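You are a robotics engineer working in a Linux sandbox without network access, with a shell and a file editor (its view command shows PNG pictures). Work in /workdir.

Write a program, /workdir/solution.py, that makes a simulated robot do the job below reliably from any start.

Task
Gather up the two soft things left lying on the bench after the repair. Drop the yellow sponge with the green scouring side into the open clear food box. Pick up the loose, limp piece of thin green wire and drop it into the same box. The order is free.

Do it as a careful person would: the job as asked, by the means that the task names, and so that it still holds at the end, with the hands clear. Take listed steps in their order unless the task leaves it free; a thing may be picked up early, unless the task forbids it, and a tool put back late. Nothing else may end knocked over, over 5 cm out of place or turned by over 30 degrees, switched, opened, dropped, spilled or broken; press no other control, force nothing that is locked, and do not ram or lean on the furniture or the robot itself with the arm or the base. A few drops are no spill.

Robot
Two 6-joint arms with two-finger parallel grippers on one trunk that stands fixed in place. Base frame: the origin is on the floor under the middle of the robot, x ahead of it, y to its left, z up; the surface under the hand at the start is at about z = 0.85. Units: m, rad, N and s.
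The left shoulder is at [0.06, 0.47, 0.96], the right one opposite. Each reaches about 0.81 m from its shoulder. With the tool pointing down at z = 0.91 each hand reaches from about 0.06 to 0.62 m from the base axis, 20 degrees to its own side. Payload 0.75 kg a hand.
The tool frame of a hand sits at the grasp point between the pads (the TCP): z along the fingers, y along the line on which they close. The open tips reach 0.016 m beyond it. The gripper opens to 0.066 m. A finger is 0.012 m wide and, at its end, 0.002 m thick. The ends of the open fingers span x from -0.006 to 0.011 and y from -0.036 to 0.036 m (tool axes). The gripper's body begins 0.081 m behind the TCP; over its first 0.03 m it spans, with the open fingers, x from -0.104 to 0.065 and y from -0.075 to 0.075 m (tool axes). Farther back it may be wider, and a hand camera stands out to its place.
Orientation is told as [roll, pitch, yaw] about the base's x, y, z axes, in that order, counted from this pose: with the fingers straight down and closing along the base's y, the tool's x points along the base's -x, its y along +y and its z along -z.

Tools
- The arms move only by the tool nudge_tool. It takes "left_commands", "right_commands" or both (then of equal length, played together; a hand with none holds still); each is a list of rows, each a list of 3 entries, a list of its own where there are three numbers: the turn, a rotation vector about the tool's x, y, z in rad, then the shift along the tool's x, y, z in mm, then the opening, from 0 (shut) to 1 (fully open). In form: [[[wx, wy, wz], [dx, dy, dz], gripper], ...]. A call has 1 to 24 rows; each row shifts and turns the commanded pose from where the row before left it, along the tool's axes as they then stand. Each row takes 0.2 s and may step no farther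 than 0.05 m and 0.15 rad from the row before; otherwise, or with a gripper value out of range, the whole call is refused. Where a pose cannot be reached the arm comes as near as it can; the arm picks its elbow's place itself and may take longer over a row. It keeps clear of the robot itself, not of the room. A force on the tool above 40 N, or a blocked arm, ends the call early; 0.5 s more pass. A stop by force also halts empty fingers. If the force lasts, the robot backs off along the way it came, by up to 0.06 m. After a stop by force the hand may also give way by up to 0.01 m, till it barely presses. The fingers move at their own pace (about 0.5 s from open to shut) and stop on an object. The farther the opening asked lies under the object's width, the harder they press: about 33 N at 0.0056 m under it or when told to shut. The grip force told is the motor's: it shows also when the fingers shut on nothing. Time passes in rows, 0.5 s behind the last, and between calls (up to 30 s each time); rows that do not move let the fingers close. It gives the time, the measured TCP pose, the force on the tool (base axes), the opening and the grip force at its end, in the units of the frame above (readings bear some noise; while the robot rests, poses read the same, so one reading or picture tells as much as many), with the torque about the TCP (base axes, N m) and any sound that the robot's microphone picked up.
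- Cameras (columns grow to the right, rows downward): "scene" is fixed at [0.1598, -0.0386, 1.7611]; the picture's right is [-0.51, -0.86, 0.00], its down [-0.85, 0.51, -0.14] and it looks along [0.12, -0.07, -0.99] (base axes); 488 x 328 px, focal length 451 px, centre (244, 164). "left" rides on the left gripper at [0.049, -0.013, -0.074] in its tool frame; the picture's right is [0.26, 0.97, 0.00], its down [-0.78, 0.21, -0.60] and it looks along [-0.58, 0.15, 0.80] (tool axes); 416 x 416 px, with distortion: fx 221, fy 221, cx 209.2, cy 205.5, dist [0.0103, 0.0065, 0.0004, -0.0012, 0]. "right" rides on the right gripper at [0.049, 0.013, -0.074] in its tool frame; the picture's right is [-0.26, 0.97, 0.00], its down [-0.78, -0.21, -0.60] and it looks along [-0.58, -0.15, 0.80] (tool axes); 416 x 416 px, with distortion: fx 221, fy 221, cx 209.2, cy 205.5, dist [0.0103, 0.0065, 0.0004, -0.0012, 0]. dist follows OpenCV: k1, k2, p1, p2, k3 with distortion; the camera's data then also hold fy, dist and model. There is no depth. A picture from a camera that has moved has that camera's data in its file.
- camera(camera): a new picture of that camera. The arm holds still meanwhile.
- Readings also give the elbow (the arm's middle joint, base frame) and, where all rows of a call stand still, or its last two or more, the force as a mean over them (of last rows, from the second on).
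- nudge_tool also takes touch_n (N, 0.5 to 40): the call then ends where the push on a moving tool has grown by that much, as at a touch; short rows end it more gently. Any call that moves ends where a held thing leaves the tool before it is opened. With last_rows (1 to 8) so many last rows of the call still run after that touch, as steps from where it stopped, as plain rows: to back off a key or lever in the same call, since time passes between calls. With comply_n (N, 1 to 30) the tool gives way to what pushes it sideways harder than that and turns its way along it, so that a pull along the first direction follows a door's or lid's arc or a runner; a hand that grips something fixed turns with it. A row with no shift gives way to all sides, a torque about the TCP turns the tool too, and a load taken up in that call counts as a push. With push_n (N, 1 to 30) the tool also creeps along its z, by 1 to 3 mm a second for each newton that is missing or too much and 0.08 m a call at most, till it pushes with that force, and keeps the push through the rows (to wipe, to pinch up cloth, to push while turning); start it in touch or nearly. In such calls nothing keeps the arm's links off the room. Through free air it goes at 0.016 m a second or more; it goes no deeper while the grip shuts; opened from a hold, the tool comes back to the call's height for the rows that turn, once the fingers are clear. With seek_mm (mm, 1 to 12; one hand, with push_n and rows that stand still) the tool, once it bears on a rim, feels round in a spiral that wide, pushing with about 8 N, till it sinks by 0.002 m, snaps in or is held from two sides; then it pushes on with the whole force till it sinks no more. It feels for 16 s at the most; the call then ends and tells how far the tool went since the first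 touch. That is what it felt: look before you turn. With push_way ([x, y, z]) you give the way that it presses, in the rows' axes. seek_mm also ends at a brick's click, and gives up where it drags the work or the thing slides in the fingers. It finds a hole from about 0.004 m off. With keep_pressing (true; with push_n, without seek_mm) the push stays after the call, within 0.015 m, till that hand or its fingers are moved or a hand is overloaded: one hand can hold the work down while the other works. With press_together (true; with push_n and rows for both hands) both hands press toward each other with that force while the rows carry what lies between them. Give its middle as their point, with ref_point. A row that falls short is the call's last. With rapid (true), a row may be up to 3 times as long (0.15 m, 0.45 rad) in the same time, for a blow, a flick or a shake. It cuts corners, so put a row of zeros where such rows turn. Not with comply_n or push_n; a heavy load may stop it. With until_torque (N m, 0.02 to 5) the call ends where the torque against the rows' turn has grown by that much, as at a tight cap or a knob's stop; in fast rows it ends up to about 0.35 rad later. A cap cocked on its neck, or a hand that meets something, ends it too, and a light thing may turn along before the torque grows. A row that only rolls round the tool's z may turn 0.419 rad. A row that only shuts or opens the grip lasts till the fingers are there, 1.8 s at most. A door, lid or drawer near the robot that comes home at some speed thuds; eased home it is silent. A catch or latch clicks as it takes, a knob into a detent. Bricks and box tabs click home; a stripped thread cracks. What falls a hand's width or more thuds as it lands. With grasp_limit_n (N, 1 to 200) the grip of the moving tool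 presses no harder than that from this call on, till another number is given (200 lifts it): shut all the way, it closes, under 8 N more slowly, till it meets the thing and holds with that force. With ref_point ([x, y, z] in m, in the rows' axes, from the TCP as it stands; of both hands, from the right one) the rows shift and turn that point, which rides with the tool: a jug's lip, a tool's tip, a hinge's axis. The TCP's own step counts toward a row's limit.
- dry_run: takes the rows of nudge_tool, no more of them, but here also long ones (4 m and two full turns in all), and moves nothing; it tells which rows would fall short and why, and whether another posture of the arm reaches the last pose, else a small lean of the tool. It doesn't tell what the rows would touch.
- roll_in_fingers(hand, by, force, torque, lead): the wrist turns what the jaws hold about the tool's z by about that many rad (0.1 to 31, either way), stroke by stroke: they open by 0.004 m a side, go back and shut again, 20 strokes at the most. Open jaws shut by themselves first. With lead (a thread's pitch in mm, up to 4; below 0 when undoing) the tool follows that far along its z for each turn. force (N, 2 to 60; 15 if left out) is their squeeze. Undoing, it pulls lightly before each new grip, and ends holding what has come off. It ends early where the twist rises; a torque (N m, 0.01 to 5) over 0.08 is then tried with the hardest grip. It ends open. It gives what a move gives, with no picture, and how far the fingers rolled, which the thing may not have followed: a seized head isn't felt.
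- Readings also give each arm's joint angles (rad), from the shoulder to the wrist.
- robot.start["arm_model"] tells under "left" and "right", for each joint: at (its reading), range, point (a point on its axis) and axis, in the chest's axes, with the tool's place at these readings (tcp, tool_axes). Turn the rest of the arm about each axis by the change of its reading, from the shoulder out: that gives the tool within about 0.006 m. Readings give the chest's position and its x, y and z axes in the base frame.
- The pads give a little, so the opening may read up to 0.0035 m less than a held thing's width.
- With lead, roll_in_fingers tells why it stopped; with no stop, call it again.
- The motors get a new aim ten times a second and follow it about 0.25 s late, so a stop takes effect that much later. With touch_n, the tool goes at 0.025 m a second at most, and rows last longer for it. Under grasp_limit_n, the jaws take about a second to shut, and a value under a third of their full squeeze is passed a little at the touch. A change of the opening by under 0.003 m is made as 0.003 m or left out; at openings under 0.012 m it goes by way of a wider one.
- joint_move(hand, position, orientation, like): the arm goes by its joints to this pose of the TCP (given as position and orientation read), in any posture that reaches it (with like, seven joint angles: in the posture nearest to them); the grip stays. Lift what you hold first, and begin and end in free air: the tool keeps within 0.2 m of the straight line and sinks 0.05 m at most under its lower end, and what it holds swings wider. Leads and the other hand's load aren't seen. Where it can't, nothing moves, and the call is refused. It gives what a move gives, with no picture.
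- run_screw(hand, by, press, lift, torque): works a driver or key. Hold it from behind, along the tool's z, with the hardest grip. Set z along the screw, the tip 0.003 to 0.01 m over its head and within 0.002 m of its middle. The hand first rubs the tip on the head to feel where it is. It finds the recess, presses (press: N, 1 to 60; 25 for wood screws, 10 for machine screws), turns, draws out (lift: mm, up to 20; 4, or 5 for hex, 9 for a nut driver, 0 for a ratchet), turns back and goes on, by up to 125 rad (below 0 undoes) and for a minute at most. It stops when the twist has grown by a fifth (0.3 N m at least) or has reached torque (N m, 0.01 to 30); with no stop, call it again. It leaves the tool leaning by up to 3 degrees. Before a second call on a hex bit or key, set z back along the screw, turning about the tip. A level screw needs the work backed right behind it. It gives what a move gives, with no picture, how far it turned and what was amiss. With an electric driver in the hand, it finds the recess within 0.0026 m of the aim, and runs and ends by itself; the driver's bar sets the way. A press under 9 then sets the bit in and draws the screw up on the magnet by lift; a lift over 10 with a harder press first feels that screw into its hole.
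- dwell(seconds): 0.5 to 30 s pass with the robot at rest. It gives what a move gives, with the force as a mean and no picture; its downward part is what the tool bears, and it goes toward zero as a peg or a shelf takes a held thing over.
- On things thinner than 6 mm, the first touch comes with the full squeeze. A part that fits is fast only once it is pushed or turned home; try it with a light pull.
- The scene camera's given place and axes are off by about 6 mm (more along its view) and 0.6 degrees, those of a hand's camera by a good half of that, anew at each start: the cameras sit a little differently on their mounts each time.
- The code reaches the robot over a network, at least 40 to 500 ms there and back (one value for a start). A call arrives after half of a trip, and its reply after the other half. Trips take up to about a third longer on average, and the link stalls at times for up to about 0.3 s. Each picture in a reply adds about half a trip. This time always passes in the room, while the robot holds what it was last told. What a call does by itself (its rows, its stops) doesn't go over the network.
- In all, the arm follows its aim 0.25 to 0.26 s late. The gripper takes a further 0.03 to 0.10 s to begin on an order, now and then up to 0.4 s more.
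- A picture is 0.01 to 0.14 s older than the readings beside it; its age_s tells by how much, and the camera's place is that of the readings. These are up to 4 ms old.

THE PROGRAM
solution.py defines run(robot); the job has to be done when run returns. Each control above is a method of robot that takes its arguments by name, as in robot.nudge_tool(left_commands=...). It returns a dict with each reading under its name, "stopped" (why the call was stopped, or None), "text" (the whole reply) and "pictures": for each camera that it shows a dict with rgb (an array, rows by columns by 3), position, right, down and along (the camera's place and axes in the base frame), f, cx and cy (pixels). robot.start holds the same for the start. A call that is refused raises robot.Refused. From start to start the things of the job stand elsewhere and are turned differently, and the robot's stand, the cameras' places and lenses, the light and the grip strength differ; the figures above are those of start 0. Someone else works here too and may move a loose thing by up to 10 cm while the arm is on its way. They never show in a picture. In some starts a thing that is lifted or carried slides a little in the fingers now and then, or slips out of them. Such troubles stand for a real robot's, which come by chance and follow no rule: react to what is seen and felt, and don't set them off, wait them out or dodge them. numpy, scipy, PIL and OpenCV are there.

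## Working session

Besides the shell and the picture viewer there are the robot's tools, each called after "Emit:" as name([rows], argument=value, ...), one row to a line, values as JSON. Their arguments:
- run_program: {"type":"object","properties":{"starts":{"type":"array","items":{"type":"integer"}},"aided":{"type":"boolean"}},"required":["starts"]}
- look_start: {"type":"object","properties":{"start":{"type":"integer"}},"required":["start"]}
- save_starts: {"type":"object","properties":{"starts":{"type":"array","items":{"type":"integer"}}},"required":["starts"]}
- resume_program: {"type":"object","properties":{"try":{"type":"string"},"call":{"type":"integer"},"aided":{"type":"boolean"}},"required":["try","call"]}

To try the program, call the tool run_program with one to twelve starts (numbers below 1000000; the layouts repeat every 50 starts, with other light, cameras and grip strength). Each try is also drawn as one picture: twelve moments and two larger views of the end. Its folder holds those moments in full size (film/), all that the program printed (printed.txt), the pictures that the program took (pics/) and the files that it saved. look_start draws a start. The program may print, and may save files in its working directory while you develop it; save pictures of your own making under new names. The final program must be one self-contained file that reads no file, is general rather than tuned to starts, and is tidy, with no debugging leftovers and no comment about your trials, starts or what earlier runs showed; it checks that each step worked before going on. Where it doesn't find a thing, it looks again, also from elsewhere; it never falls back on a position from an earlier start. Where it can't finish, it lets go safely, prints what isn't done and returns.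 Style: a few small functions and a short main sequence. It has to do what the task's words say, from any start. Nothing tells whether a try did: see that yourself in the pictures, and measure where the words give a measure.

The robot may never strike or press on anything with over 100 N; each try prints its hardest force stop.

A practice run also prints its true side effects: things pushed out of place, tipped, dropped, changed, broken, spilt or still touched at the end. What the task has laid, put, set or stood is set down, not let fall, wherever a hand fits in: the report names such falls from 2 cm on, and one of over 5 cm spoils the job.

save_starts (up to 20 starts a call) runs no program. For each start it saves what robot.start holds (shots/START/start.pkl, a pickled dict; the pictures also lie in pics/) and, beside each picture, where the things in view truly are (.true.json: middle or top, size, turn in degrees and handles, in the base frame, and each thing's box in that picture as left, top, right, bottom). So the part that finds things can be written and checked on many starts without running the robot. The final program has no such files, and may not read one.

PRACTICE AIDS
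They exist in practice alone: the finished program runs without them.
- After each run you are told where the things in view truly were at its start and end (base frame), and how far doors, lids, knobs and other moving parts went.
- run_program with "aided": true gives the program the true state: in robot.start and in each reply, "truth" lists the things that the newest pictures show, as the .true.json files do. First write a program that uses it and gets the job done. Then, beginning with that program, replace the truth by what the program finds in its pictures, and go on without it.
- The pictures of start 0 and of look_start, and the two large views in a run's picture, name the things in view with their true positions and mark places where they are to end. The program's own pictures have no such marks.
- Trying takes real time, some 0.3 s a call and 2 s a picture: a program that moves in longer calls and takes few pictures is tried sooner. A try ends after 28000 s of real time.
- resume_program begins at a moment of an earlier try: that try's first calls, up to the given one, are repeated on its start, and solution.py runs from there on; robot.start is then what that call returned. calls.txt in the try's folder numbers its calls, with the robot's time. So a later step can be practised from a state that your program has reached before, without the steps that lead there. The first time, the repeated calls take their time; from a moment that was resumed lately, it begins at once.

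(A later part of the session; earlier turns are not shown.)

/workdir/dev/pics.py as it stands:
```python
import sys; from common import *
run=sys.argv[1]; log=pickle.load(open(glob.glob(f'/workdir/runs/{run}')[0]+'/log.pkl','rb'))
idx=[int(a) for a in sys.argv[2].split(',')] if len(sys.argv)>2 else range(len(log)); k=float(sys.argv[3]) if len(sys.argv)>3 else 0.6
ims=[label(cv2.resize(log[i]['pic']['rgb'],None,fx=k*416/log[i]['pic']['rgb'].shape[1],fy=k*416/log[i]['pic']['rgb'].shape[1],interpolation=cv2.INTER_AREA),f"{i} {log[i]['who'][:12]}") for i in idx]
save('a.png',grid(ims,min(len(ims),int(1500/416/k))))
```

```bash
cd /workdir; cut -c1-150 runs/005_start0/notes.txt | sed 's/ \+/ /g'; cd dev; python3 pics.py 005_start0
```

```text
 TRUE sponge (0.412, -0.216, 0.866) 0.882
 TRUE food box (0.344, -0.074, 0.88) -15.0 0
 TRUE green wire (0.513, -0.168, 0.851) 0.851
1 t3.2 l go<park [ 236.9 558.4 1096.9] [ -1 0 -17] Fz -6.3 gap 0.066 0.1 
2 t5.6 r go<park [ 240.8 -558.7 1098.8] [ 1 0 17] Fz 4.1 gap 0.066 0.0 
3 PIC 0 scene look_from_above
 find_box top[341 -70 911] yaw165.1 tilt[0. 0.] h60 s0.80
 find_wire n80 mid[ 510 -166 850] span109
4 t10.9 r go<inspect [ 315.3 -66. 1012. ] [ 0 0 -15] Fz -8.2 gap 0.066 0.0 
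5 PIC 1 right inspect
 mount_error [-0.4 -4.6 -4.2]
 find_box top[351 -81 910] yaw165.8 tilt[ 3.2 -0.9] h60 s0.78
6 t14.1 r go<pick_wire [ 486.8 -177.5 973.5] [ 0 0 42] Fz -6.5 gap 0.066 0.0 
7 PIC 2 right pick_wire
 mount_error [ 1.4 -1.5 -3.9]
 find_wire n176 mid[ 516 -169 850] span114
8 t15.9 r go<pick_wire [ 514.5 -165. 913. ] [-2 3 39] Fz -4.9 gap 0.02 0.1 
9 t16.9 r go<pick_wire [ 515.2 -161.3 910.6] [-2 3 39] Fz -3.7 gap 0.02 0.0 
10 PIC 3 right pick_wire
 find_wire n183 mid[ 517 -171 850] span113
11 t18.3 r go<pick_wire [ 517. -160.4 886.8] [-2 3 40] Fz 4.8 gap 0.02 0.1 
12 t19.3 r go<pick_wire [ 513.6 -162.6 874.6] [-2 3 40] Fz 5.0 gap 0.02 0.1 
13 t20.3 r go<pick_wire [ 512.6 -163.6 875.2] [-2 4 40] Fz -4.6 gap 0.02 0.0 
14 t21.2 r go<pick_wire [ 516.9 -161.8 888.4] [-2 3 40] Fz -2.6 gap 0.02 0.0 
15 PIC 4 right pick_wire
 find_wire n173 mid[ 517 -170 850] span113
16 t22.8 r press_on_bench<pick_wire [ 518. -161.5 888.6] [-2 3 40] Fz 4.7 gap 0.02 0.1 
17 t23.8 r press_on_bench<pick_wire [ 518.9 -161.1 888.4] [-2 3 40] Fz 6.1 gap 0.02 0.1 
18 t24.8 r press_on_bench<pick_wire [ 518.4 -161.7 884.6] [-2 3 40] Fz 5.5 gap 0.02 0.0 
19 t25.8 r press_on_bench<pick_wire [ 518.8 -161.5 882.2] [-2 3 40] Fz 5.9 gap 0.02 0.0 
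20 t26.8 r press_on_bench<pick_wire [ 518.4 -162. 879. ] [-2 3 40] Fz 4.9 gap 0.02 0.1 
21 t27.7 r press_on_bench<pick_wire [ 518.6 -161.7 877.3] [-2 2 40] Fz 5.0 gap 0.02 0.1 
22 t28.8 r press_on_bench<pick_wire [ 518.3 -161.7 874.1] [-2 2 40] Fz 5.3 gap 0.02 0.0 
23 t29.7 r press_on_bench<pick_wire [ 517.6 -162.2 869.4] [-2 3 40] Fz 5.3 gap 0.02 0.1 
24 t30.7 r press_on_bench<pick_wire [ 517.7 -162.2 866.6] [-2 3 40] Fz 5.0 gap 0.02 0.1 
25 t31.6 r press_on_bench<pick_wire [ 518.1 -162. 865.8] [-2 3 40] Fz 12.3 gap 0.0199 0.1 
26 t32.6 r press_on_bench<pick_wire [ 518.2 -162.1 865.8] [-2 3 40] Fz 17.6 gap 0.02 0.2 
27 PIC 5 right pick_wire
28 t34.6 r set_opening<pick_wire [ 513.3 -155.6 865.6] [-1 2 41] Fz 15.9 gap 0.0 27.6 
 TRUE green wire (0.511, -0.164, 0.851) 0.851
29 PIC 6 right pick_wire
30 t37.4 r go<rise [ 512.7 -156.8 965.7] [ 0 2 41] Fz -8.5 gap 0.0 26.4 
 TRUE green wire (0.509, -0.165, 0.947) 0.951
31 PIC 7 right pick_wire
 TRUE green wire (0.509, -0.165, 0.948) 0.953
32 PIC 8 scene look_from_above
 TRUE green wire (0.509, -0.165, 0.949) 0.953
 find_box top[339 -70 912] yaw164.6 tilt[0. 0.] h60 s0.89
33 t41.4 r go<drop_in [359.3 -79.2 957.1] [ -5 -1 -29] Fz 3.0 gap 0.0 25.9 
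 TRUE green wire (0.343, -0.077, 0.94) 0.943
34 PIC 9 right drop_in
 TRUE green wire (0.342, -0.077, 0.939) 0.943
35 t44.4 r go<drop_in [358.8 -78.2 896.9] [ -3 -1 -30] Fz 6.9 gap 0.0 25.9 
 TRUE green wire (0.343, -0.075, 0.879) 0.883
36 t45.5 r go<drop_in [357.5 -77.5 877.5] [ -3 -1 -30] Fz 5.9 gap 0.0 26.2 
 TRUE green wire (0.341, -0.075, 0.861) 0.863
37 PIC 10 right drop_in
38 t47.1 r set_opening<drop_in [356.9 -77.9 876. ] [ -3 -1 -30] Fz 5.0 gap 0.012 0.1 
 TRUE green wire (0.341, -0.073, 0.855) 0.855
39 PIC 11 right drop_in
40 t49.9 r go<rise [354.2 -78.3 968.5] [ -2 0 -30] Fz -4.5 gap 0.012 0.0 
41 t51.6 r go<inspect [ 326.6 -75.8 1003.3] [ -2 1 -14] Fz -9.2 gap 0.066 0.0 
42 PIC 12 right inspect
 mount_error [-0.2 -3.2 -4.4]
 find_box top[339 -83 901] yaw168.3 tilt[2.8 4.8] h60 s0.45
 find_wire n164 mid[343 -87 850] span111
43 t55.8 r go<park [ 237.7 -557.6 1099. ] [ 1 0 17] Fz -10.1 gap 0.066 0.1 
44 PIC 13 scene look_from_above
 find_box top[341 -70 911] yaw165.2 tilt[0. 0.] h60 s0.79
 find_sponge top[ 409 -214 880] yaw102.2 tilt[-0. -0.] h32 s0.88
45 t61.1 r go<inspect [ 317.3 -68.4 1011.3] [ 0 0 -15] Fz -7.9 gap 0.066 0.1 
46 PIC 14 right inspect
 mount_error [-0.1 -3.5 -4.6]
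 find_box top[351 -81 910] yaw165.6 tilt[ 2.8 -1. ] h60 s0.76
47 t65.9 r go<pick_sponge [ 412.7 -227.7 980.6] [ 1 1 102] Fz 3.1 gap 0.066 0.2 
48 t66.9 r go<pick_sponge [ 409.9 -229.9 984.4] [ 2 1 102] Fz -9.1 gap 0.066 0.2 
49 PIC 15 right pick_sponge
 mount_error [ 1.8 0.7 -4.3]
 find_sponge top[ 413 -222 884] yaw103.5 tilt[ 2.2 -0.3] h32 s0.94
50 t68.7 r go<pick_sponge [ 413.6 -222.3 956.5] [ 0 2 103] Fz 6.1 gap 0.066 0.0 
51 t69.6 r go<pick_sponge [ 411.8 -220.3 939.7] [ 0 2 103] Fz 6.3 gap 0.066 0.2 
52 PIC 16 right pick_sponge
 mount_error None
 find_sponge top[ 414 -221 884] yaw103.6 tilt[ 3.4 -0.2] h32 s0.92
53 t71.2 r go<pick_sponge [ 413. -218.6 912.3] [ 1 3 103] Fz 6.7 gap 0.066 0.0 
54 PIC 17 right pick_sponge
 mount_error None
 find_sponge top[ 415 -221 884] yaw103.7 tilt[ 3.8 -0.9] h32 s0.93
55 t72.8 r go<pick_sponge [ 411.9 -219.2 908.4] [ 1 3 104] Fz 0.5 gap 0.066 0.0 
56 t73.8 r go<pick_sponge [ 412.9 -219.6 909.3] [ 1 3 104] Fz -2.4 gap 0.066 0.2 
57 t74.7 r go<pick_sponge [ 414.9 -219.5 912.4] [ 1 3 104] Fz -2.6 gap 0.066 0.1 
58 PIC 18 right pick_sponge
 mount_error None
 find_sponge top[ 415 -221 884] yaw103.7 tilt[ 3.8 -1. ] h32 s0.93
59 t76.6 r go<pick_sponge [ 418.1 -217.2 889.9] [ 1 3 104] Fz 8.8 gap 0.066 0.1 
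 TRUE sponge (0.412, -0.216, 0.866) 0.883
60 t77.6 r go<pick_sponge [ 415.2 -219.2 883.1] [ 1 3 104] Fz 8.9 gap 0.066 0.0 
 TRUE sponge (0.409, -0.217, 0.869) 0.891
61 PIC 19 right pick_sponge
 TRUE sponge (0.409, -0.217, 0.869) 0.892
 mount_error None
62 t79.8 r set_opening<pick_sponge [ 413.9 -219.5 881.3] [ 1 3 104] Fz 0.6 gap 0.0449 3.7 stopped in row 1 (right hand): the held thing left the t
 TRUE sponge (0.409, -0.217, 0.868) 0.89
PRINT the right arm was stopped: stopped in row 1 (right hand): the held thing left the tool; the commanded pose is now the measured one
63 t81.8 r go<rise [ 412.5 -218.8 972.5] [ 1 1 104] Fz -9.5 gap 0.0436 0.2 
 TRUE sponge (0.41, -0.211, 0.866) 0.882
64 t85.7 r go<inspect [ 326.8 -78.2 1022.8] [ 1 0 -14] Fz -8.7 gap 0.0656 0.1 
65 t86.6 r go<inspect [ 328.2 -72.8 1016.6] [ 1 -1 -14] Fz 6.5 gap 0.0656 0.0 
66 PIC 20 right inspect
 mount_error None
 find_box top[353 -81 910] yaw165.8 tilt[ 3. -1.6] h60 s0.74
 find_sponge top[ 399 -210 884] yaw9.3 tilt[ 0.9 -0. ] h32 s0.84
67 t90.9 r go<park [ 237.1 -558.2 1095.9] [ 1 -1 17] Fz -10.8 gap 0.0656 0.0 
68 PIC 21 scene look_from_above
```

View /workdir/view/a.png

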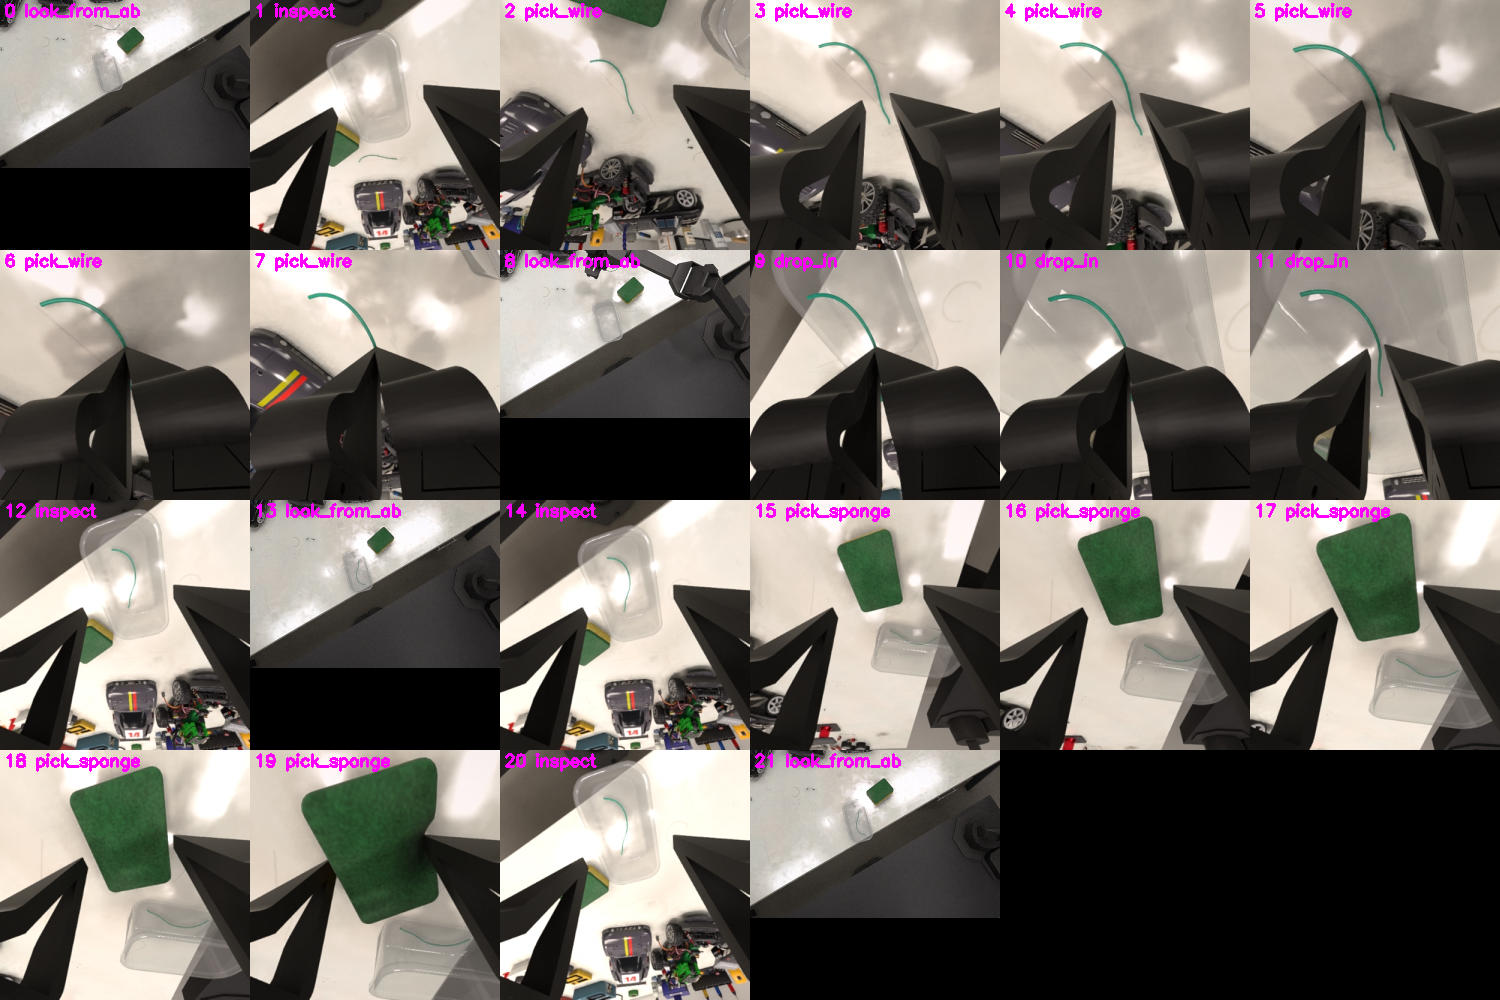

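```bash
cd /workdir; cut -c1-150 runs/005_start4/notes.txt | sed 's/ \+/ /g' | grep -v "^ File\|~~" | head -90 | awk '!/park/'; cd dev; python3 pics.py 005_start4
```

```text
 TRUE sponge (0.326, -0.251, 0.866) 0.882
 TRUE food box (0.46, 0.059, 0.88) 150.0 0
 TRUE green wire (0.513, -0.068, 0.851) 0.851
3 PIC 0 scene look_from_above
 find_box top[468 56 911] yaw150.5 tilt[-0. -0.] h60 s0.99
 find_wire n87 mid[520 -73 850] span110
4 t11.2 r go<inspect [ 421.4 36.9 1007.4] [ 22 -3 -29] Fz -8.1 gap 0.066 0.1 
5 PIC 1 right inspect
 mount_error None
 find_box top[465 57 914] yaw151.6 tilt[-4.2 -0.7] h60 s0.88
6 t15.0 r go<pick_wire [487.3 -85. 947.6] [ 0 -3 42] Fz 1.1 gap 0.066 0.1 
7 t15.8 r go<pick_wire [489.6 -88.6 988.2] [ 0 -5 42] Fz -3.8 gap 0.066 0.1 
8 t16.6 r go<pick_wire [490.8 -88.2 945.9] [-1 -3 43] Fz 4.5 gap 0.066 0.0 
9 t17.4 r go<pick_wire [490.7 -88.3 991.1] [-1 -5 42] Fz -5.8 gap 0.066 0.1 
10 PIC 2 right pick_wire
 mount_error [ 4.2 0.3 -1. ]
 find_wire n175 mid[519 -73 854] span110
11 t18.8 r go<pick_wire [514.4 -66. 914.7] [ 4 -10 43] Fz 4.3 gap 0.0206 0.1 
12 PIC 3 right pick_wire
 find_wire n165 mid[515 -69 854] span111
13 t19.9 r go<pick_wire [513.3 -60.9 886.5] [ 4 -10 41] Fz 1.8 gap 0.0206 0.0 
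14 t20.7 r go<pick_wire [511.5 -62.1 878.8] [ 4 -9 41] Fz 2.4 gap 0.0206 0.1 
15 t21.5 r go<pick_wire [509.9 -62.9 880.8] [ 4 -8 41] Fz -3.8 gap 0.0206 0.1 
16 t22.2 r go<pick_wire [511.4 -62.1 891.1] [ 4 -9 41] Fz -3.4 gap 0.0206 0.1 
17 PIC 4 right pick_wire
 find_wire n167 mid[514 -67 854] span110
18 t23.1 r press_on_bench<pick_wire [512.4 -62.2 890.6] [ 4 -9 41] Fz 5.4 gap 0.0206 0.1 
19 t24.1 r press_on_bench<pick_wire [512.4 -62.6 886.4] [ 4 -9 41] Fz 3.8 gap 0.0206 0.1 
20 t24.9 r press_on_bench<pick_wire [512.3 -62.6 883.8] [ 4 -9 41] Fz 4.6 gap 0.0206 0.1 
21 t25.6 r press_on_bench<pick_wire [512.2 -62.7 879.7] [ 4 -9 41] Fz 3.8 gap 0.0206 0.0 
22 t26.4 r press_on_bench<pick_wire [513.1 -62.2 879.2] [ 4 -9 41] Fz 4.6 gap 0.0206 0.2 
23 t27.2 r press_on_bench<pick_wire [513.5 -61.9 878.7] [ 4 -10 41] Fz 4.8 gap 0.0206 0.0 
24 t28.0 r press_on_bench<pick_wire [512.2 -63. 872.1] [ 4 -9 41] Fz 3.1 gap 0.0206 0.0 
25 t28.7 r press_on_bench<pick_wire [513.2 -62.4 871.6] [ 4 -9 41] Fz 4.8 gap 0.0206 0.0 
26 t29.5 r press_on_bench<pick_wire [513.1 -62.7 869.2] [ 4 -9 41] Fz 9.7 gap 0.0205 0.1 
27 t30.3 r press_on_bench<pick_wire [513.1 -62.7 869.1] [ 4 -9 41] Fz 11.5 gap 0.0205 0.1 
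28 t31.1 r press_on_bench<pick_wire [513.2 -62.7 869. ] [ 4 -10 41] Fz 13.7 gap 0.0203 0.1 
29 PIC 5 right pick_wire
30 t32.1 r set_opening<pick_wire [515.1 -64.4 868.9] [ 4 -10 41] Fz 4.6 gap 0.0 17.8 
 TRUE green wire (0.518, -0.071, 0.857) 0.877
31 PIC 6 right pick_wire
32 t34.3 r go<rise [519.4 -67.6 966.1] [ 0 -14 41] Fz 4.2 gap 0.0 18.2 
 TRUE green wire (0.519, -0.075, 0.851) 0.852
33 PIC 7 right pick_wire
34 PIC 8 scene look_from_above
 find_box top[468 56 911] yaw150.6 tilt[-0. -0.] h60 s0.91
35 t38.9 r go<drop_in [459.5 44.6 949.5] [-25 -9 138] Fz 3.7 gap 0.0 17.1 
36 t39.9 r go<drop_in [454.9 49.6 967.7] [-26 -10 138] Fz -7.1 gap 0.0 17.0 
37 t40.6 r go<drop_in [455.2 49.4 959.1] [-26 -10 138] Fz 5.0 gap 0.0 17.4 
38 PIC 9 right drop_in
39 t42.3 r go<drop_in [455. 49.3 910.6] [-26 -9 138] Fz 0.3 gap 0.0 17.5 
40 PIC 10 right drop_in
41 t43.2 r set_opening<drop_in [454.4 50. 910.9] [-26 -10 139] Fz -2.7 gap 0.012 0.0 
 TRUE food box (0.458, 0.056, 0.88) 150.0 0
42 PIC 11 right drop_in
43 t44.5 r go<rise [453.4 52. 988.8] [-26 -11 139] Fz -5.6 gap 0.012 0.1 
44 t45.3 r go<rise [454.7 50.3 952.5] [-24 -11 139] Fz 3.2 gap 0.012 0.1 
45 t46.3 r go<rise [453.7 50.1 997.6] [-26 -11 139] Fz -6.6 gap 0.012 0.1 
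46 t47.3 r go<rise [455.4 50.6 949.2] [-24 -11 138] Fz 3.4 gap 0.012 0.1 
47 t48.4 r go<rise [455.8 48. 962.4] [-25 -2 138] Fz -6.8 gap 0.012 0.1 
48 t49.2 r go<rise [ 454.4 49.1 1002.3] [-27 -2 139] Fz -5.6 gap 0.012 0.1 
49 t50.1 r go<rise [455.6 52.5 953.1] [-25 -2 138] Fz 2.9 gap 0.012 0.0 
50 t51.1 r go<rise [455.5 51.8 996.2] [-27 -2 139] Fz -5.7 gap 0.012 0.3 
51 t52.1 r go<inspect [453.9 48.9 996.2] [-26 -3 133] Fz 2.9 gap 0.066 0.1 
52 t53.0 r go<inspect [450.6 48.2 995.9] [-25 -4 131] Fz 1.2 gap 0.066 0.0 
53 t53.7 r go<inspect [452.7 46.6 996.6] [-25 -4 131] Fz 1.3 gap 0.066 0.0 
54 t54.5 r go<inspect [452.3 45.7 996.1] [-24 -4 130] Fz 0.6 gap 0.066 0.1 
55 t55.3 r go<inspect [448.9 44.1 994.8] [-23 -4 130] Fz -2.6 gap 0.066 0.0 
56 PIC 12 right inspect
 mount_error [0.7 4.1 0.1]
 find_box top[458 61 913] yaw150.6 tilt[-1.3 1.5] h60 s0.74
 find_wire None
61 PIC 13 scene look_from_above
 find_box top[466 53 910] yaw150.3 tilt[-0. 0.] h60 s0.59
 find_sponge top[ 334 -254 882] yaw169.0 tilt[ 0. -0.] h32 s0.98
62 t62.6 r go<inspect [142.7 39.7 859.9] [-10 -18 107] Fz 3.8 gap 0.0646 0.2 
63 t63.4 r go<inspect [126.5 46.6 859.5] [-10 -18 107] Fz 5.3 gap 0.0655 0.2 
64 t64.1 r go<inspect [125.3 47. 859.1] [-10 -18 107] Fz 5.3 gap 0.0656 0.1 
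65 t64.9 r go<inspect [125.1 47.2 859.1] [-10 -18 107] Fz 4.7 gap 0.0656 0.2 
66 PIC 14 right inspect
 mount_error None
 find_box None
Traceback (most recent call last):
```

View /workdir/view/a.png

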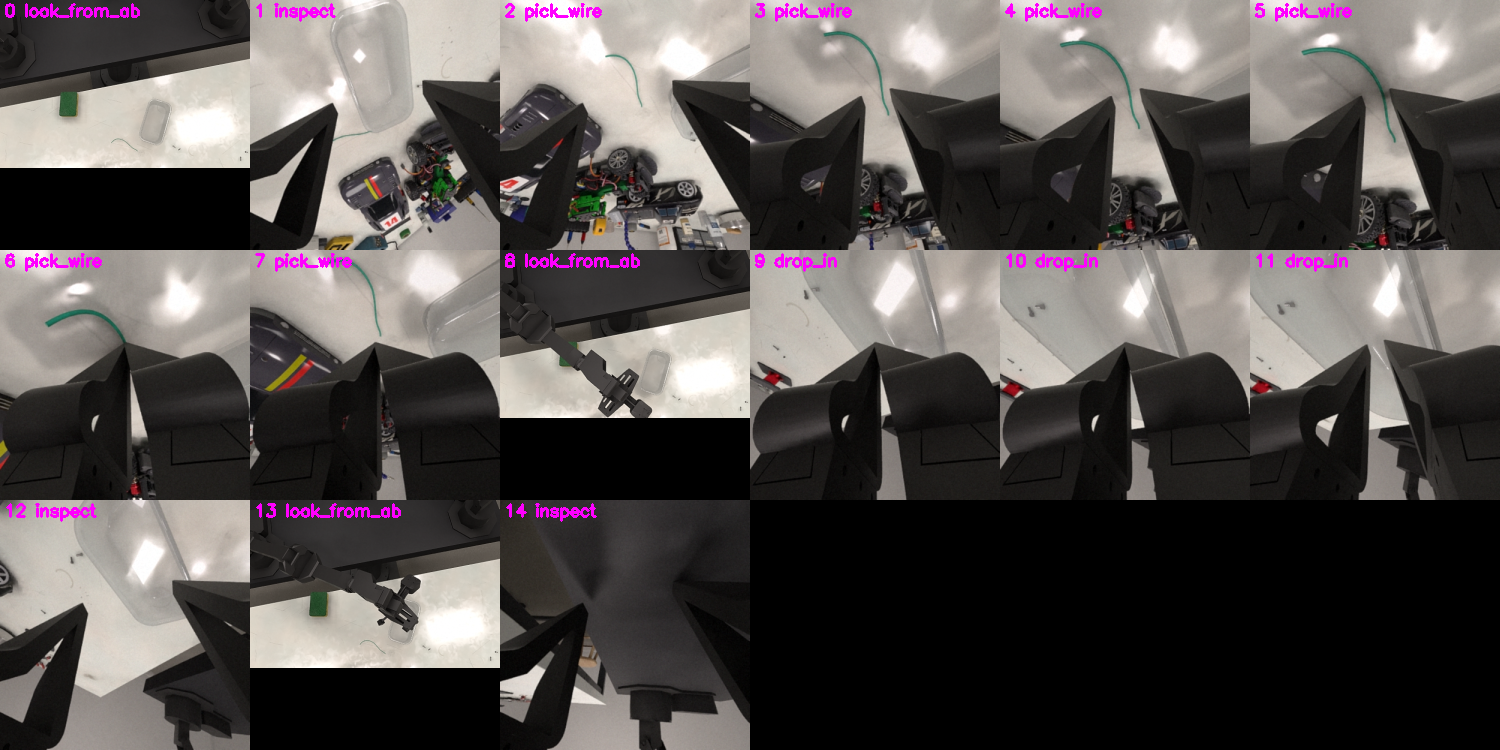

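```bash
cd /workdir; ls; ls dev runs; cat dev/build.sh; cat dev/p1.py
```

```text
dev
pics
runs
shots
solution.py
start0
view
dev:
build.sh
common.py
core.py
e1.py
e2.py
e3.py
e4.py
e5.py
e6.py
geo.py
motion.py
p1.py
p2.py
pics.py
t1.py
tail.py

runs:
003_start0
004_start0
004_start2
004_start4
005_start0
005_start4
cd /workdir/dev; cat p1.py p2.py > core.py; if [ "$1" = final ]; then cp core.py ../solution.py; else cat core.py tail.py $1 > ../solution.py; fi; python3 -c "import sys; sys.path.insert(0,'/workdir'); import solution"
"""Gathers the green wire and the sponge from the bench into the clear food box.

The scene camera tells roughly where things are; the camera of the working hand
guides the last centimetres. After each drop the box is inspected from above, and
whatever is not in it yet is looked for and fetched again.
"""
from collections import namedtuple

import cv2
import numpy as np
from scipy.optimize import least_squares
from scipy.signal import fftconvolve
from scipy.spatial.transform import Rotation

BENCH = 0.85
WORK_AREA = np.array([[0.18, -0.68], [0.74, 0.40]])
BOX_SIZE = np.array([0.162, 0.090, 0.060])
BOX_CORNER, BOX_TAPER = 0.026, 0.009
SPONGE_SIZES = np.array([[0.090, 0.060, 0.032], [0.090, 0.032, 0.060], [0.060, 0.032, 0.090]])
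SPONGE_CORNER = 0.007
WIRE_LENGTH = 0.115

UP = np.array([0.0, 0.0, 1.0])
LEVEL = Rotation.identity()

# top: middle of the upper face; tilt: how far the hand's readings are turned off
# the truth there; score: how well the outline matched.
Solid = namedtuple("Solid", "top yaw size tilt score")


# ---------------------------------------------------------------- geometry

def norm(vectors):
    return np.linalg.norm(vectors, axis=-1)


def wrap(angle, period=2 * np.pi):
    return (angle + period / 2) % period - period / 2


def turn(yaw):
    return Rotation.from_rotvec(yaw * UP)


def local(solid, points):
    """Points in the solid's own axes, counted from the middle of its top."""
    return turn(-solid.yaw).apply(points - solid.top)


def outside(points, size, corner):
    """Signed distance of points from a centred, rounded rectangle."""
    beyond = np.abs(points[..., :2]) - size[:2] / 2 + corner
    return norm(np.maximum(beyond, 0)) + np.minimum(beyond.max(-1), 0) - corner


def outline(size, corner, spacing=0.004):
    """Points along a centred, rounded rectangle, and their outward normals."""
    angles = np.linspace(0, 2 * np.pi, 40, endpoint=False) + np.pi / 40
    normals = np.c_[np.cos(angles), np.sin(angles), 0 * angles]
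    ring = np.sign(normals) * (size / 2 - corner) + corner * normals
    ring = np.vstack([ring, ring[:1]])
    way = np.r_[0, np.cumsum(norm(np.diff(ring, axis=0)))]
    stops = np.arange(0, way[-1], spacing)
    points = np.array([np.interp(stops, way, column) for column in ring.T]).T
    normals = np.cross(np.roll(points, -1, 0) - np.roll(points, 1, 0), UP)
    return points, normals / norm(normals)[:, None]


def direction(points):
    """Yaw of the line that fits the points best."""
    axis = np.linalg.svd(points[:, :2] - points[:, :2].mean(0), full_matrices=False)[2][0]
    return np.arctan2(axis[1], axis[0])


def on_work_area(point):
    return np.all(point[:2] > WORK_AREA[0]) and np.all(point[:2] < WORK_AREA[1])


# ---------------------------------------------------------------- seeing

class View:
    """A picture, balanced so that the bench is white, with its camera's geometry.

    A hand camera's view has the TCP as its pivot: its true axes are turned about
    that point by a tilt that the readings do not show.
    """

    def __init__(self, picture, pivot=None):
        rgb = np.asarray(picture["rgb"], np.float32)
        grey = rgb.mean(-1)
        self.rgb = rgb / np.median(rgb[grey >= 0.7 * np.percentile(grey, 92)], axis=0).clip(1)
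        self.grey = self.rgb.mean(-1)
        self.origin = np.array(picture["position"], float)
        self.axes = np.array([picture["right"], picture["down"], picture["along"]], float)
        self.focal = picture["f"]
        self.matrix = np.array([[self.focal, 0, picture["cx"] - 0.5],
                                [0, picture.get("fy", self.focal), picture["cy"] - 0.5], [0, 0, 1]])
        self.distortion = np.array(picture.get("dist", np.zeros(5)), float)
        self.on_hand = pivot is not None
        self.pivot = pivot if self.on_hand else self.origin

    def eye(self, tilt):
        return self.pivot + tilt.apply(self.origin - self.pivot)

    def pixels(self, points, tilt=LEVEL):
        seen = (points.reshape(-1, 3) - self.eye(tilt)) @ tilt.apply(self.axes).T
        flat = (seen[:, :2] / seen[:, 2:].clip(1e-6)).clip(-3, 3)
        square = (flat ** 2).sum(1, keepdims=True)
        k1, k2, p1, p2, k3 = self.distortion
        flat = (flat * (1 + k1 * square + k2 * square ** 2 + k3 * square ** 3
                        + 2 * flat @ [[p2], [p1]]) + square * [p2, p1])
        return (flat @ self.matrix[:2, :2] + self.matrix[:2, 2]).reshape(*points.shape[:-1], 2)

    def rays(self, pixels):
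        flat = cv2.undistortPoints(np.array(pixels, float).reshape(-1, 1, 2), self.matrix, self.distortion)
        return np.c_[flat[:, 0], np.ones(len(flat))] @ self.axes

    def on_plane(self, pixels, height, tilt=LEVEL):
        rays, eye = tilt.apply(self.rays(pixels)), self.eye(tilt)
        return eye + rays * (height - eye[2]) / np.minimum(rays[:, 2:], -1e-3)

    def sample(self, image, points, tilt=LEVEL):
        """The image's values at a 2-D array of points; 0 outside the picture."""
        return cv2.remap(image, self.pixels(points, tilt).astype(np.float32), None, cv2.INTER_LINEAR)

    def pixel_size(self, point):
        return norm(point - self.origin) / self.focal


def square(width):
    return np.ones((int(width), int(width)), np.uint8)


def fit_solid(view, pixels, guess, corner, taper=0.0):
    """Fits an upright solid, narrower by `taper` at its foot, to pixels of its silhouette.

    Returns it and each pixel's distance from the fitted silhouette, in pixels.
    """
    rays, pixel = view.rays(pixels), view.pixel_size(guess.top)
    depths = np.linspace(0, 1, 9)[:, None, None]
    slack = np.array([0.012, 0.05, 0.05]) if view.on_hand else np.array([0.003, 1e-4, 1e-4])

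    def solid_at(x):
        return guess._replace(top=x[:3], yaw=x[5], tilt=Rotation.from_rotvec([x[3], x[4], 0]))

    def misfit(solid):
        eye = local(solid, view.eye(solid.tilt))
        ways = (turn(-solid.yaw) * solid.tilt).apply(rays)
        cuts = eye - ways * (depths * solid.size[2] + eye[2]) / ways[:, 2:]
        return (outside(cuts, solid.size, corner) + taper * depths[..., 0]).min(0) / pixel

    def residuals(x):
        errors = misfit(solid_at(x))
        damped = errors / (1 + errors ** 2) ** 0.3
        return np.r_[damped * np.sqrt(80 / len(errors)), (x[2:5] - [BENCH + guess.size[2], 0, 0]) / slack]

    start = np.r_[guess.top, guess.tilt.as_rotvec()[:2], guess.yaw]
    solid = solid_at(least_squares(residuals, start, x_scale=[1, 1, 1, 10, 10, 10], max_nfev=30).x)
    return solid, np.abs(misfit(solid))


def sponge_mask(view):
    """Broad patches of the sponge's green or yellow."""
    red, green, blue = cv2.split(cv2.GaussianBlur(view.rgb, (0, 0), 0.7))
    coloured = (green - np.minimum(red, blue) > 0.17 * (green + 0.2)) & (green > 0.72 * red) & (green > blue)
    closed = cv2.morphologyEx(coloured.astype(np.uint8), cv2.MORPH_CLOSE, square(3))
    return cv2.morphologyEx(closed, cv2.MORPH_OPEN, square(11 if view.on_hand else 5))


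def find_sponge(view):
    """The sponge, on whichever face it lies, or None."""
    mask = sponge_mask(view)
    black = ((view.grey < 0.33) & (cv2.dilate(mask, square(5)) == 0)).astype(np.uint8)
    hidden = cv2.dilate(black, square(9), borderValue=1)
    found = []
    for contour in cv2.findContours(mask, cv2.RETR_EXTERNAL, cv2.CHAIN_APPROX_NONE)[0]:
        pixels = contour[:, 0]
        patch = view.on_plane(pixels, BENCH + SPONGE_SIZES[0, 2])
        middle, sides, angle = cv2.minAreaRect(patch[:, :2].astype(np.float32))
        edge = pixels[hidden[pixels[:, 1], pixels[:, 0]] == 0]
        inner = view.rgb[cv2.erode(cv2.drawContours(0 * mask, [contour], 0, 1, cv2.FILLED), square(3)) > 0]
        green = inner[:, 1] > 1.15 * inner[:, 0]
        plain = green.mean() > 0.3 or inner[:, 1].std() < 0.13 * inner[:, 1].mean()
        if not (on_work_area(np.array(middle)) and min(sides) > 0.024 and 0.05 < max(sides) < 0.25
                and plain and len(edge) > 0.35 * len(pixels)):
            continue
        edge = edge[::1 + len(edge) // 150]
        for size, trust in zip(SPONGE_SIZES, (1, 0.85, 0.7)):
            for yaw in np.radians(angle) + np.array([0, np.pi / 2]):
                guess = Solid(np.r_[middle, BENCH + size[2]], yaw, size, LEVEL, 0)
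                sponge, errors = fit_solid(view, edge, guess, SPONGE_CORNER)
                oddness = np.hypot((sponge.top[2] - guess.top[2]) / 0.06, sponge.tilt.magnitude() / 0.4)
                match = np.exp(-errors ** 2 / 4).mean() / (1 + oddness ** 2)
                found.append(sponge._replace(score=trust * match * (1 if green.any() else 0.8)))
    best = max(found, key=lambda sponge: sponge.score, default=None)
    return best if best and best.score > 0.4 else None


def without_glints(view):
    opened = cv2.morphologyEx(view.grey, cv2.MORPH_OPEN, square(3))
    return cv2.GaussianBlur(opened, (0, 0), 0.9 if view.on_hand else 0.6)


def box_guesses(view, tilt, count=6, cell=0.003):
    """Likely places of the box: where a rim-shaped outline is darker inside than outside."""
    xs, ys = (np.arange(low - 0.08, high + 0.08, cell) for low, high in WORK_AREA.T)
    grid = np.stack(np.meshgrid(xs, ys, [BENCH + BOX_SIZE[2]], indexing="ij"), -1)[:, :, 0]
    grey = view.sample(without_glints(view), grid, tilt)
    slope = np.array(np.gradient(cv2.GaussianBlur(grey, (0, 0), 0.8)))
    slope *= cv2.erode((grey > 0.55).astype(np.uint8), square(7))
    slope -= [cv2.GaussianBlur(part, (0, 0), 3) for part in slope]
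    slope /= np.hypot(*slope) + 0.015
    points, normals = outline(BOX_SIZE, BOX_CORNER, cell)
    half, yaws, scores = int(0.1 / cell), np.arange(0, np.pi, np.pi / 36), []
    for yaw in yaws:
        stencil = np.zeros((2, 2 * half + 1, 2 * half + 1), np.float32)
        rows, columns = (half - np.round(turn(yaw).apply(points)[:, :2] / cell).astype(int)).T
        stencil[:, rows, columns] = turn(yaw).apply(normals)[:, :2].T
        scores.append(fftconvolve(slope, stencil, "same", axes=(1, 2)).sum(0))
    best, yaws = np.max(scores, 0), yaws[np.argmax(scores, 0)]
    peaks = np.argwhere(best == cv2.dilate(best, square(7)))
    peaks = sorted(map(tuple, peaks), key=lambda peak: -best[peak])[:count]
    return [Solid(grid[peak], yaws[peak], BOX_SIZE, tilt, 0) for peak in peaks]


def box_silhouette(view, box):
    """The box's silhouette as points in the plane of its rim, and their outward normals."""
    rim, normals = outline(BOX_SIZE, BOX_CORNER)
    eye = local(box, view.eye(box.tilt))
    foot = rim - BOX_TAPER * normals - BOX_SIZE[2] * UP
    foot = eye + (foot - eye) * eye[2] / (eye[2] + BOX_SIZE[2])
    points = np.where(((foot - rim) * normals).sum(1, keepdims=True) > 0, foot, rim)
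    return turn(box.yaw).apply(points) + box.top, turn(box.yaw).apply(normals)


def refine_box(view, box):
    """Draws the box's silhouette onto the steps in brightness near it, and scores the match.

    The clear plastic darkens the white bench and lightens the dark floor beyond its edge.
    """
    smooth = without_glints(view)
    clean = sponge_mask(view) == 0
    polarity = sum(sign * cv2.erode((clean & ground).astype(np.float32), square(5), borderValue=0)
                   for sign, ground in ((1, smooth > 0.5), (-1, (smooth > 0.2) & (smooth < 0.6))))

    def steps_at(offsets):
        points, normals = box_silhouette(view, box)
        across = points[:, None] + offsets[:, None] * normals[:, None]
        reach = np.maximum(1.5 * view.pixel_size(points), 0.0015)[:, None, None] * normals[:, None]
        far_in, inner, outer, far_out = (view.sample(smooth, across + k * reach, box.tilt) for k in (-3, -1, 1, 3))
        sign = view.sample(polarity, across, box.tilt)
        shading = (sign * (far_out - outer)).clip(0) + (sign * (inner - far_in)).clip(0)
        return across, sign * (outer - inner) - shading / 2

    for span in (0.012, 0.008, 0.005, 0.003, 0.003):
        offsets = np.arange(-span, span, 0.0005)
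        across, steps = steps_at(offsets)
        steps = (np.roll(steps, 1, 0) + steps + np.roll(steps, -1, 0)) / 3 * (steps != 0)
        edge = across[np.arange(len(across)), np.argmax(steps * np.exp(-(offsets / span) ** 2), axis=1)]
        edge = edge[steps.max(1) > 0.015]
        if len(edge) < 15:
            return box._replace(score=0)
        box = fit_solid(view, view.pixels(edge, box.tilt), box, BOX_CORNER, BOX_TAPER)[0]
    return box._replace(score=np.clip(steps_at(np.zeros(1))[1] / 0.05, -1, 1).mean())


def find_box(view, tilt=LEVEL, least=0.35):
    box = max((refine_box(view, guess) for guess in box_guesses(view, tilt)), key=lambda box: box.score)
    return box if box.score > least else None


def wire_strands(view):
    """Pixels of each thin green line on a bright ground, the most telling first."""
    scale = 3 if view.on_hand else 1
    rgb = cv2.GaussianBlur(view.rgb, (0, 0), 0.7) if view.on_hand else view.rgb
    ground = cv2.morphologyEx(rgb, cv2.MORPH_CLOSE, square(5 * scale))
    ridge = 1 - rgb[..., 0] / ground[..., 0].clip(0.01)
    tint = cv2.GaussianBlur(rgb[..., 1] - rgb[..., 0], (0, 0), 0.7)
    tint -= cv2.blur(cv2.morphologyEx(cv2.blur(tint, (3, 3)), cv2.MORPH_OPEN, square(15)), (5, 5)).clip(-0.05)
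    line = (ridge > 0.12) & (tint > 0.013 * scale) & (ground.min(-1) > 0.45)
    line &= cv2.dilate(sponge_mask(view), square(5)) == 0
    clutter = (view.rgb.max(-1) < 0.42) | (rgb[..., 0] - rgb[..., 1] > 0.15)
    count, labels = cv2.connectedComponents(cv2.dilate(line.astype(np.uint8), square(7)))
    strands = []
    for label in np.flatnonzero(np.bincount(labels[line], minlength=count) >= 10):
        strand, border = line & (labels == label), ~line & (labels == label)
        if clutter[border].mean() < 0.12 and np.median(tint[strand]) > 0.02 * scale:
            strands.append(strand)
    strands.sort(key=lambda strand: -(ridge * tint)[strand].sum())
    return [np.argwhere(strand)[:, ::-1] for strand in strands]


def find_wire(view, height=BENCH, tilt=LEVEL):
    """Points along the wire, taken to lie at that height, or None."""
    for pixels in wire_strands(view):
        points = view.on_plane(pixels, height, tilt)
        span = norm(np.ptp(points, axis=0))
        if on_work_area(points.mean(0)) and 0.35 * WIRE_LENGTH < span < 1.6 * WIRE_LENGTH:
            return points[np.unique(np.round(points / 0.002), axis=0, return_index=True)[1]]
    return None
```

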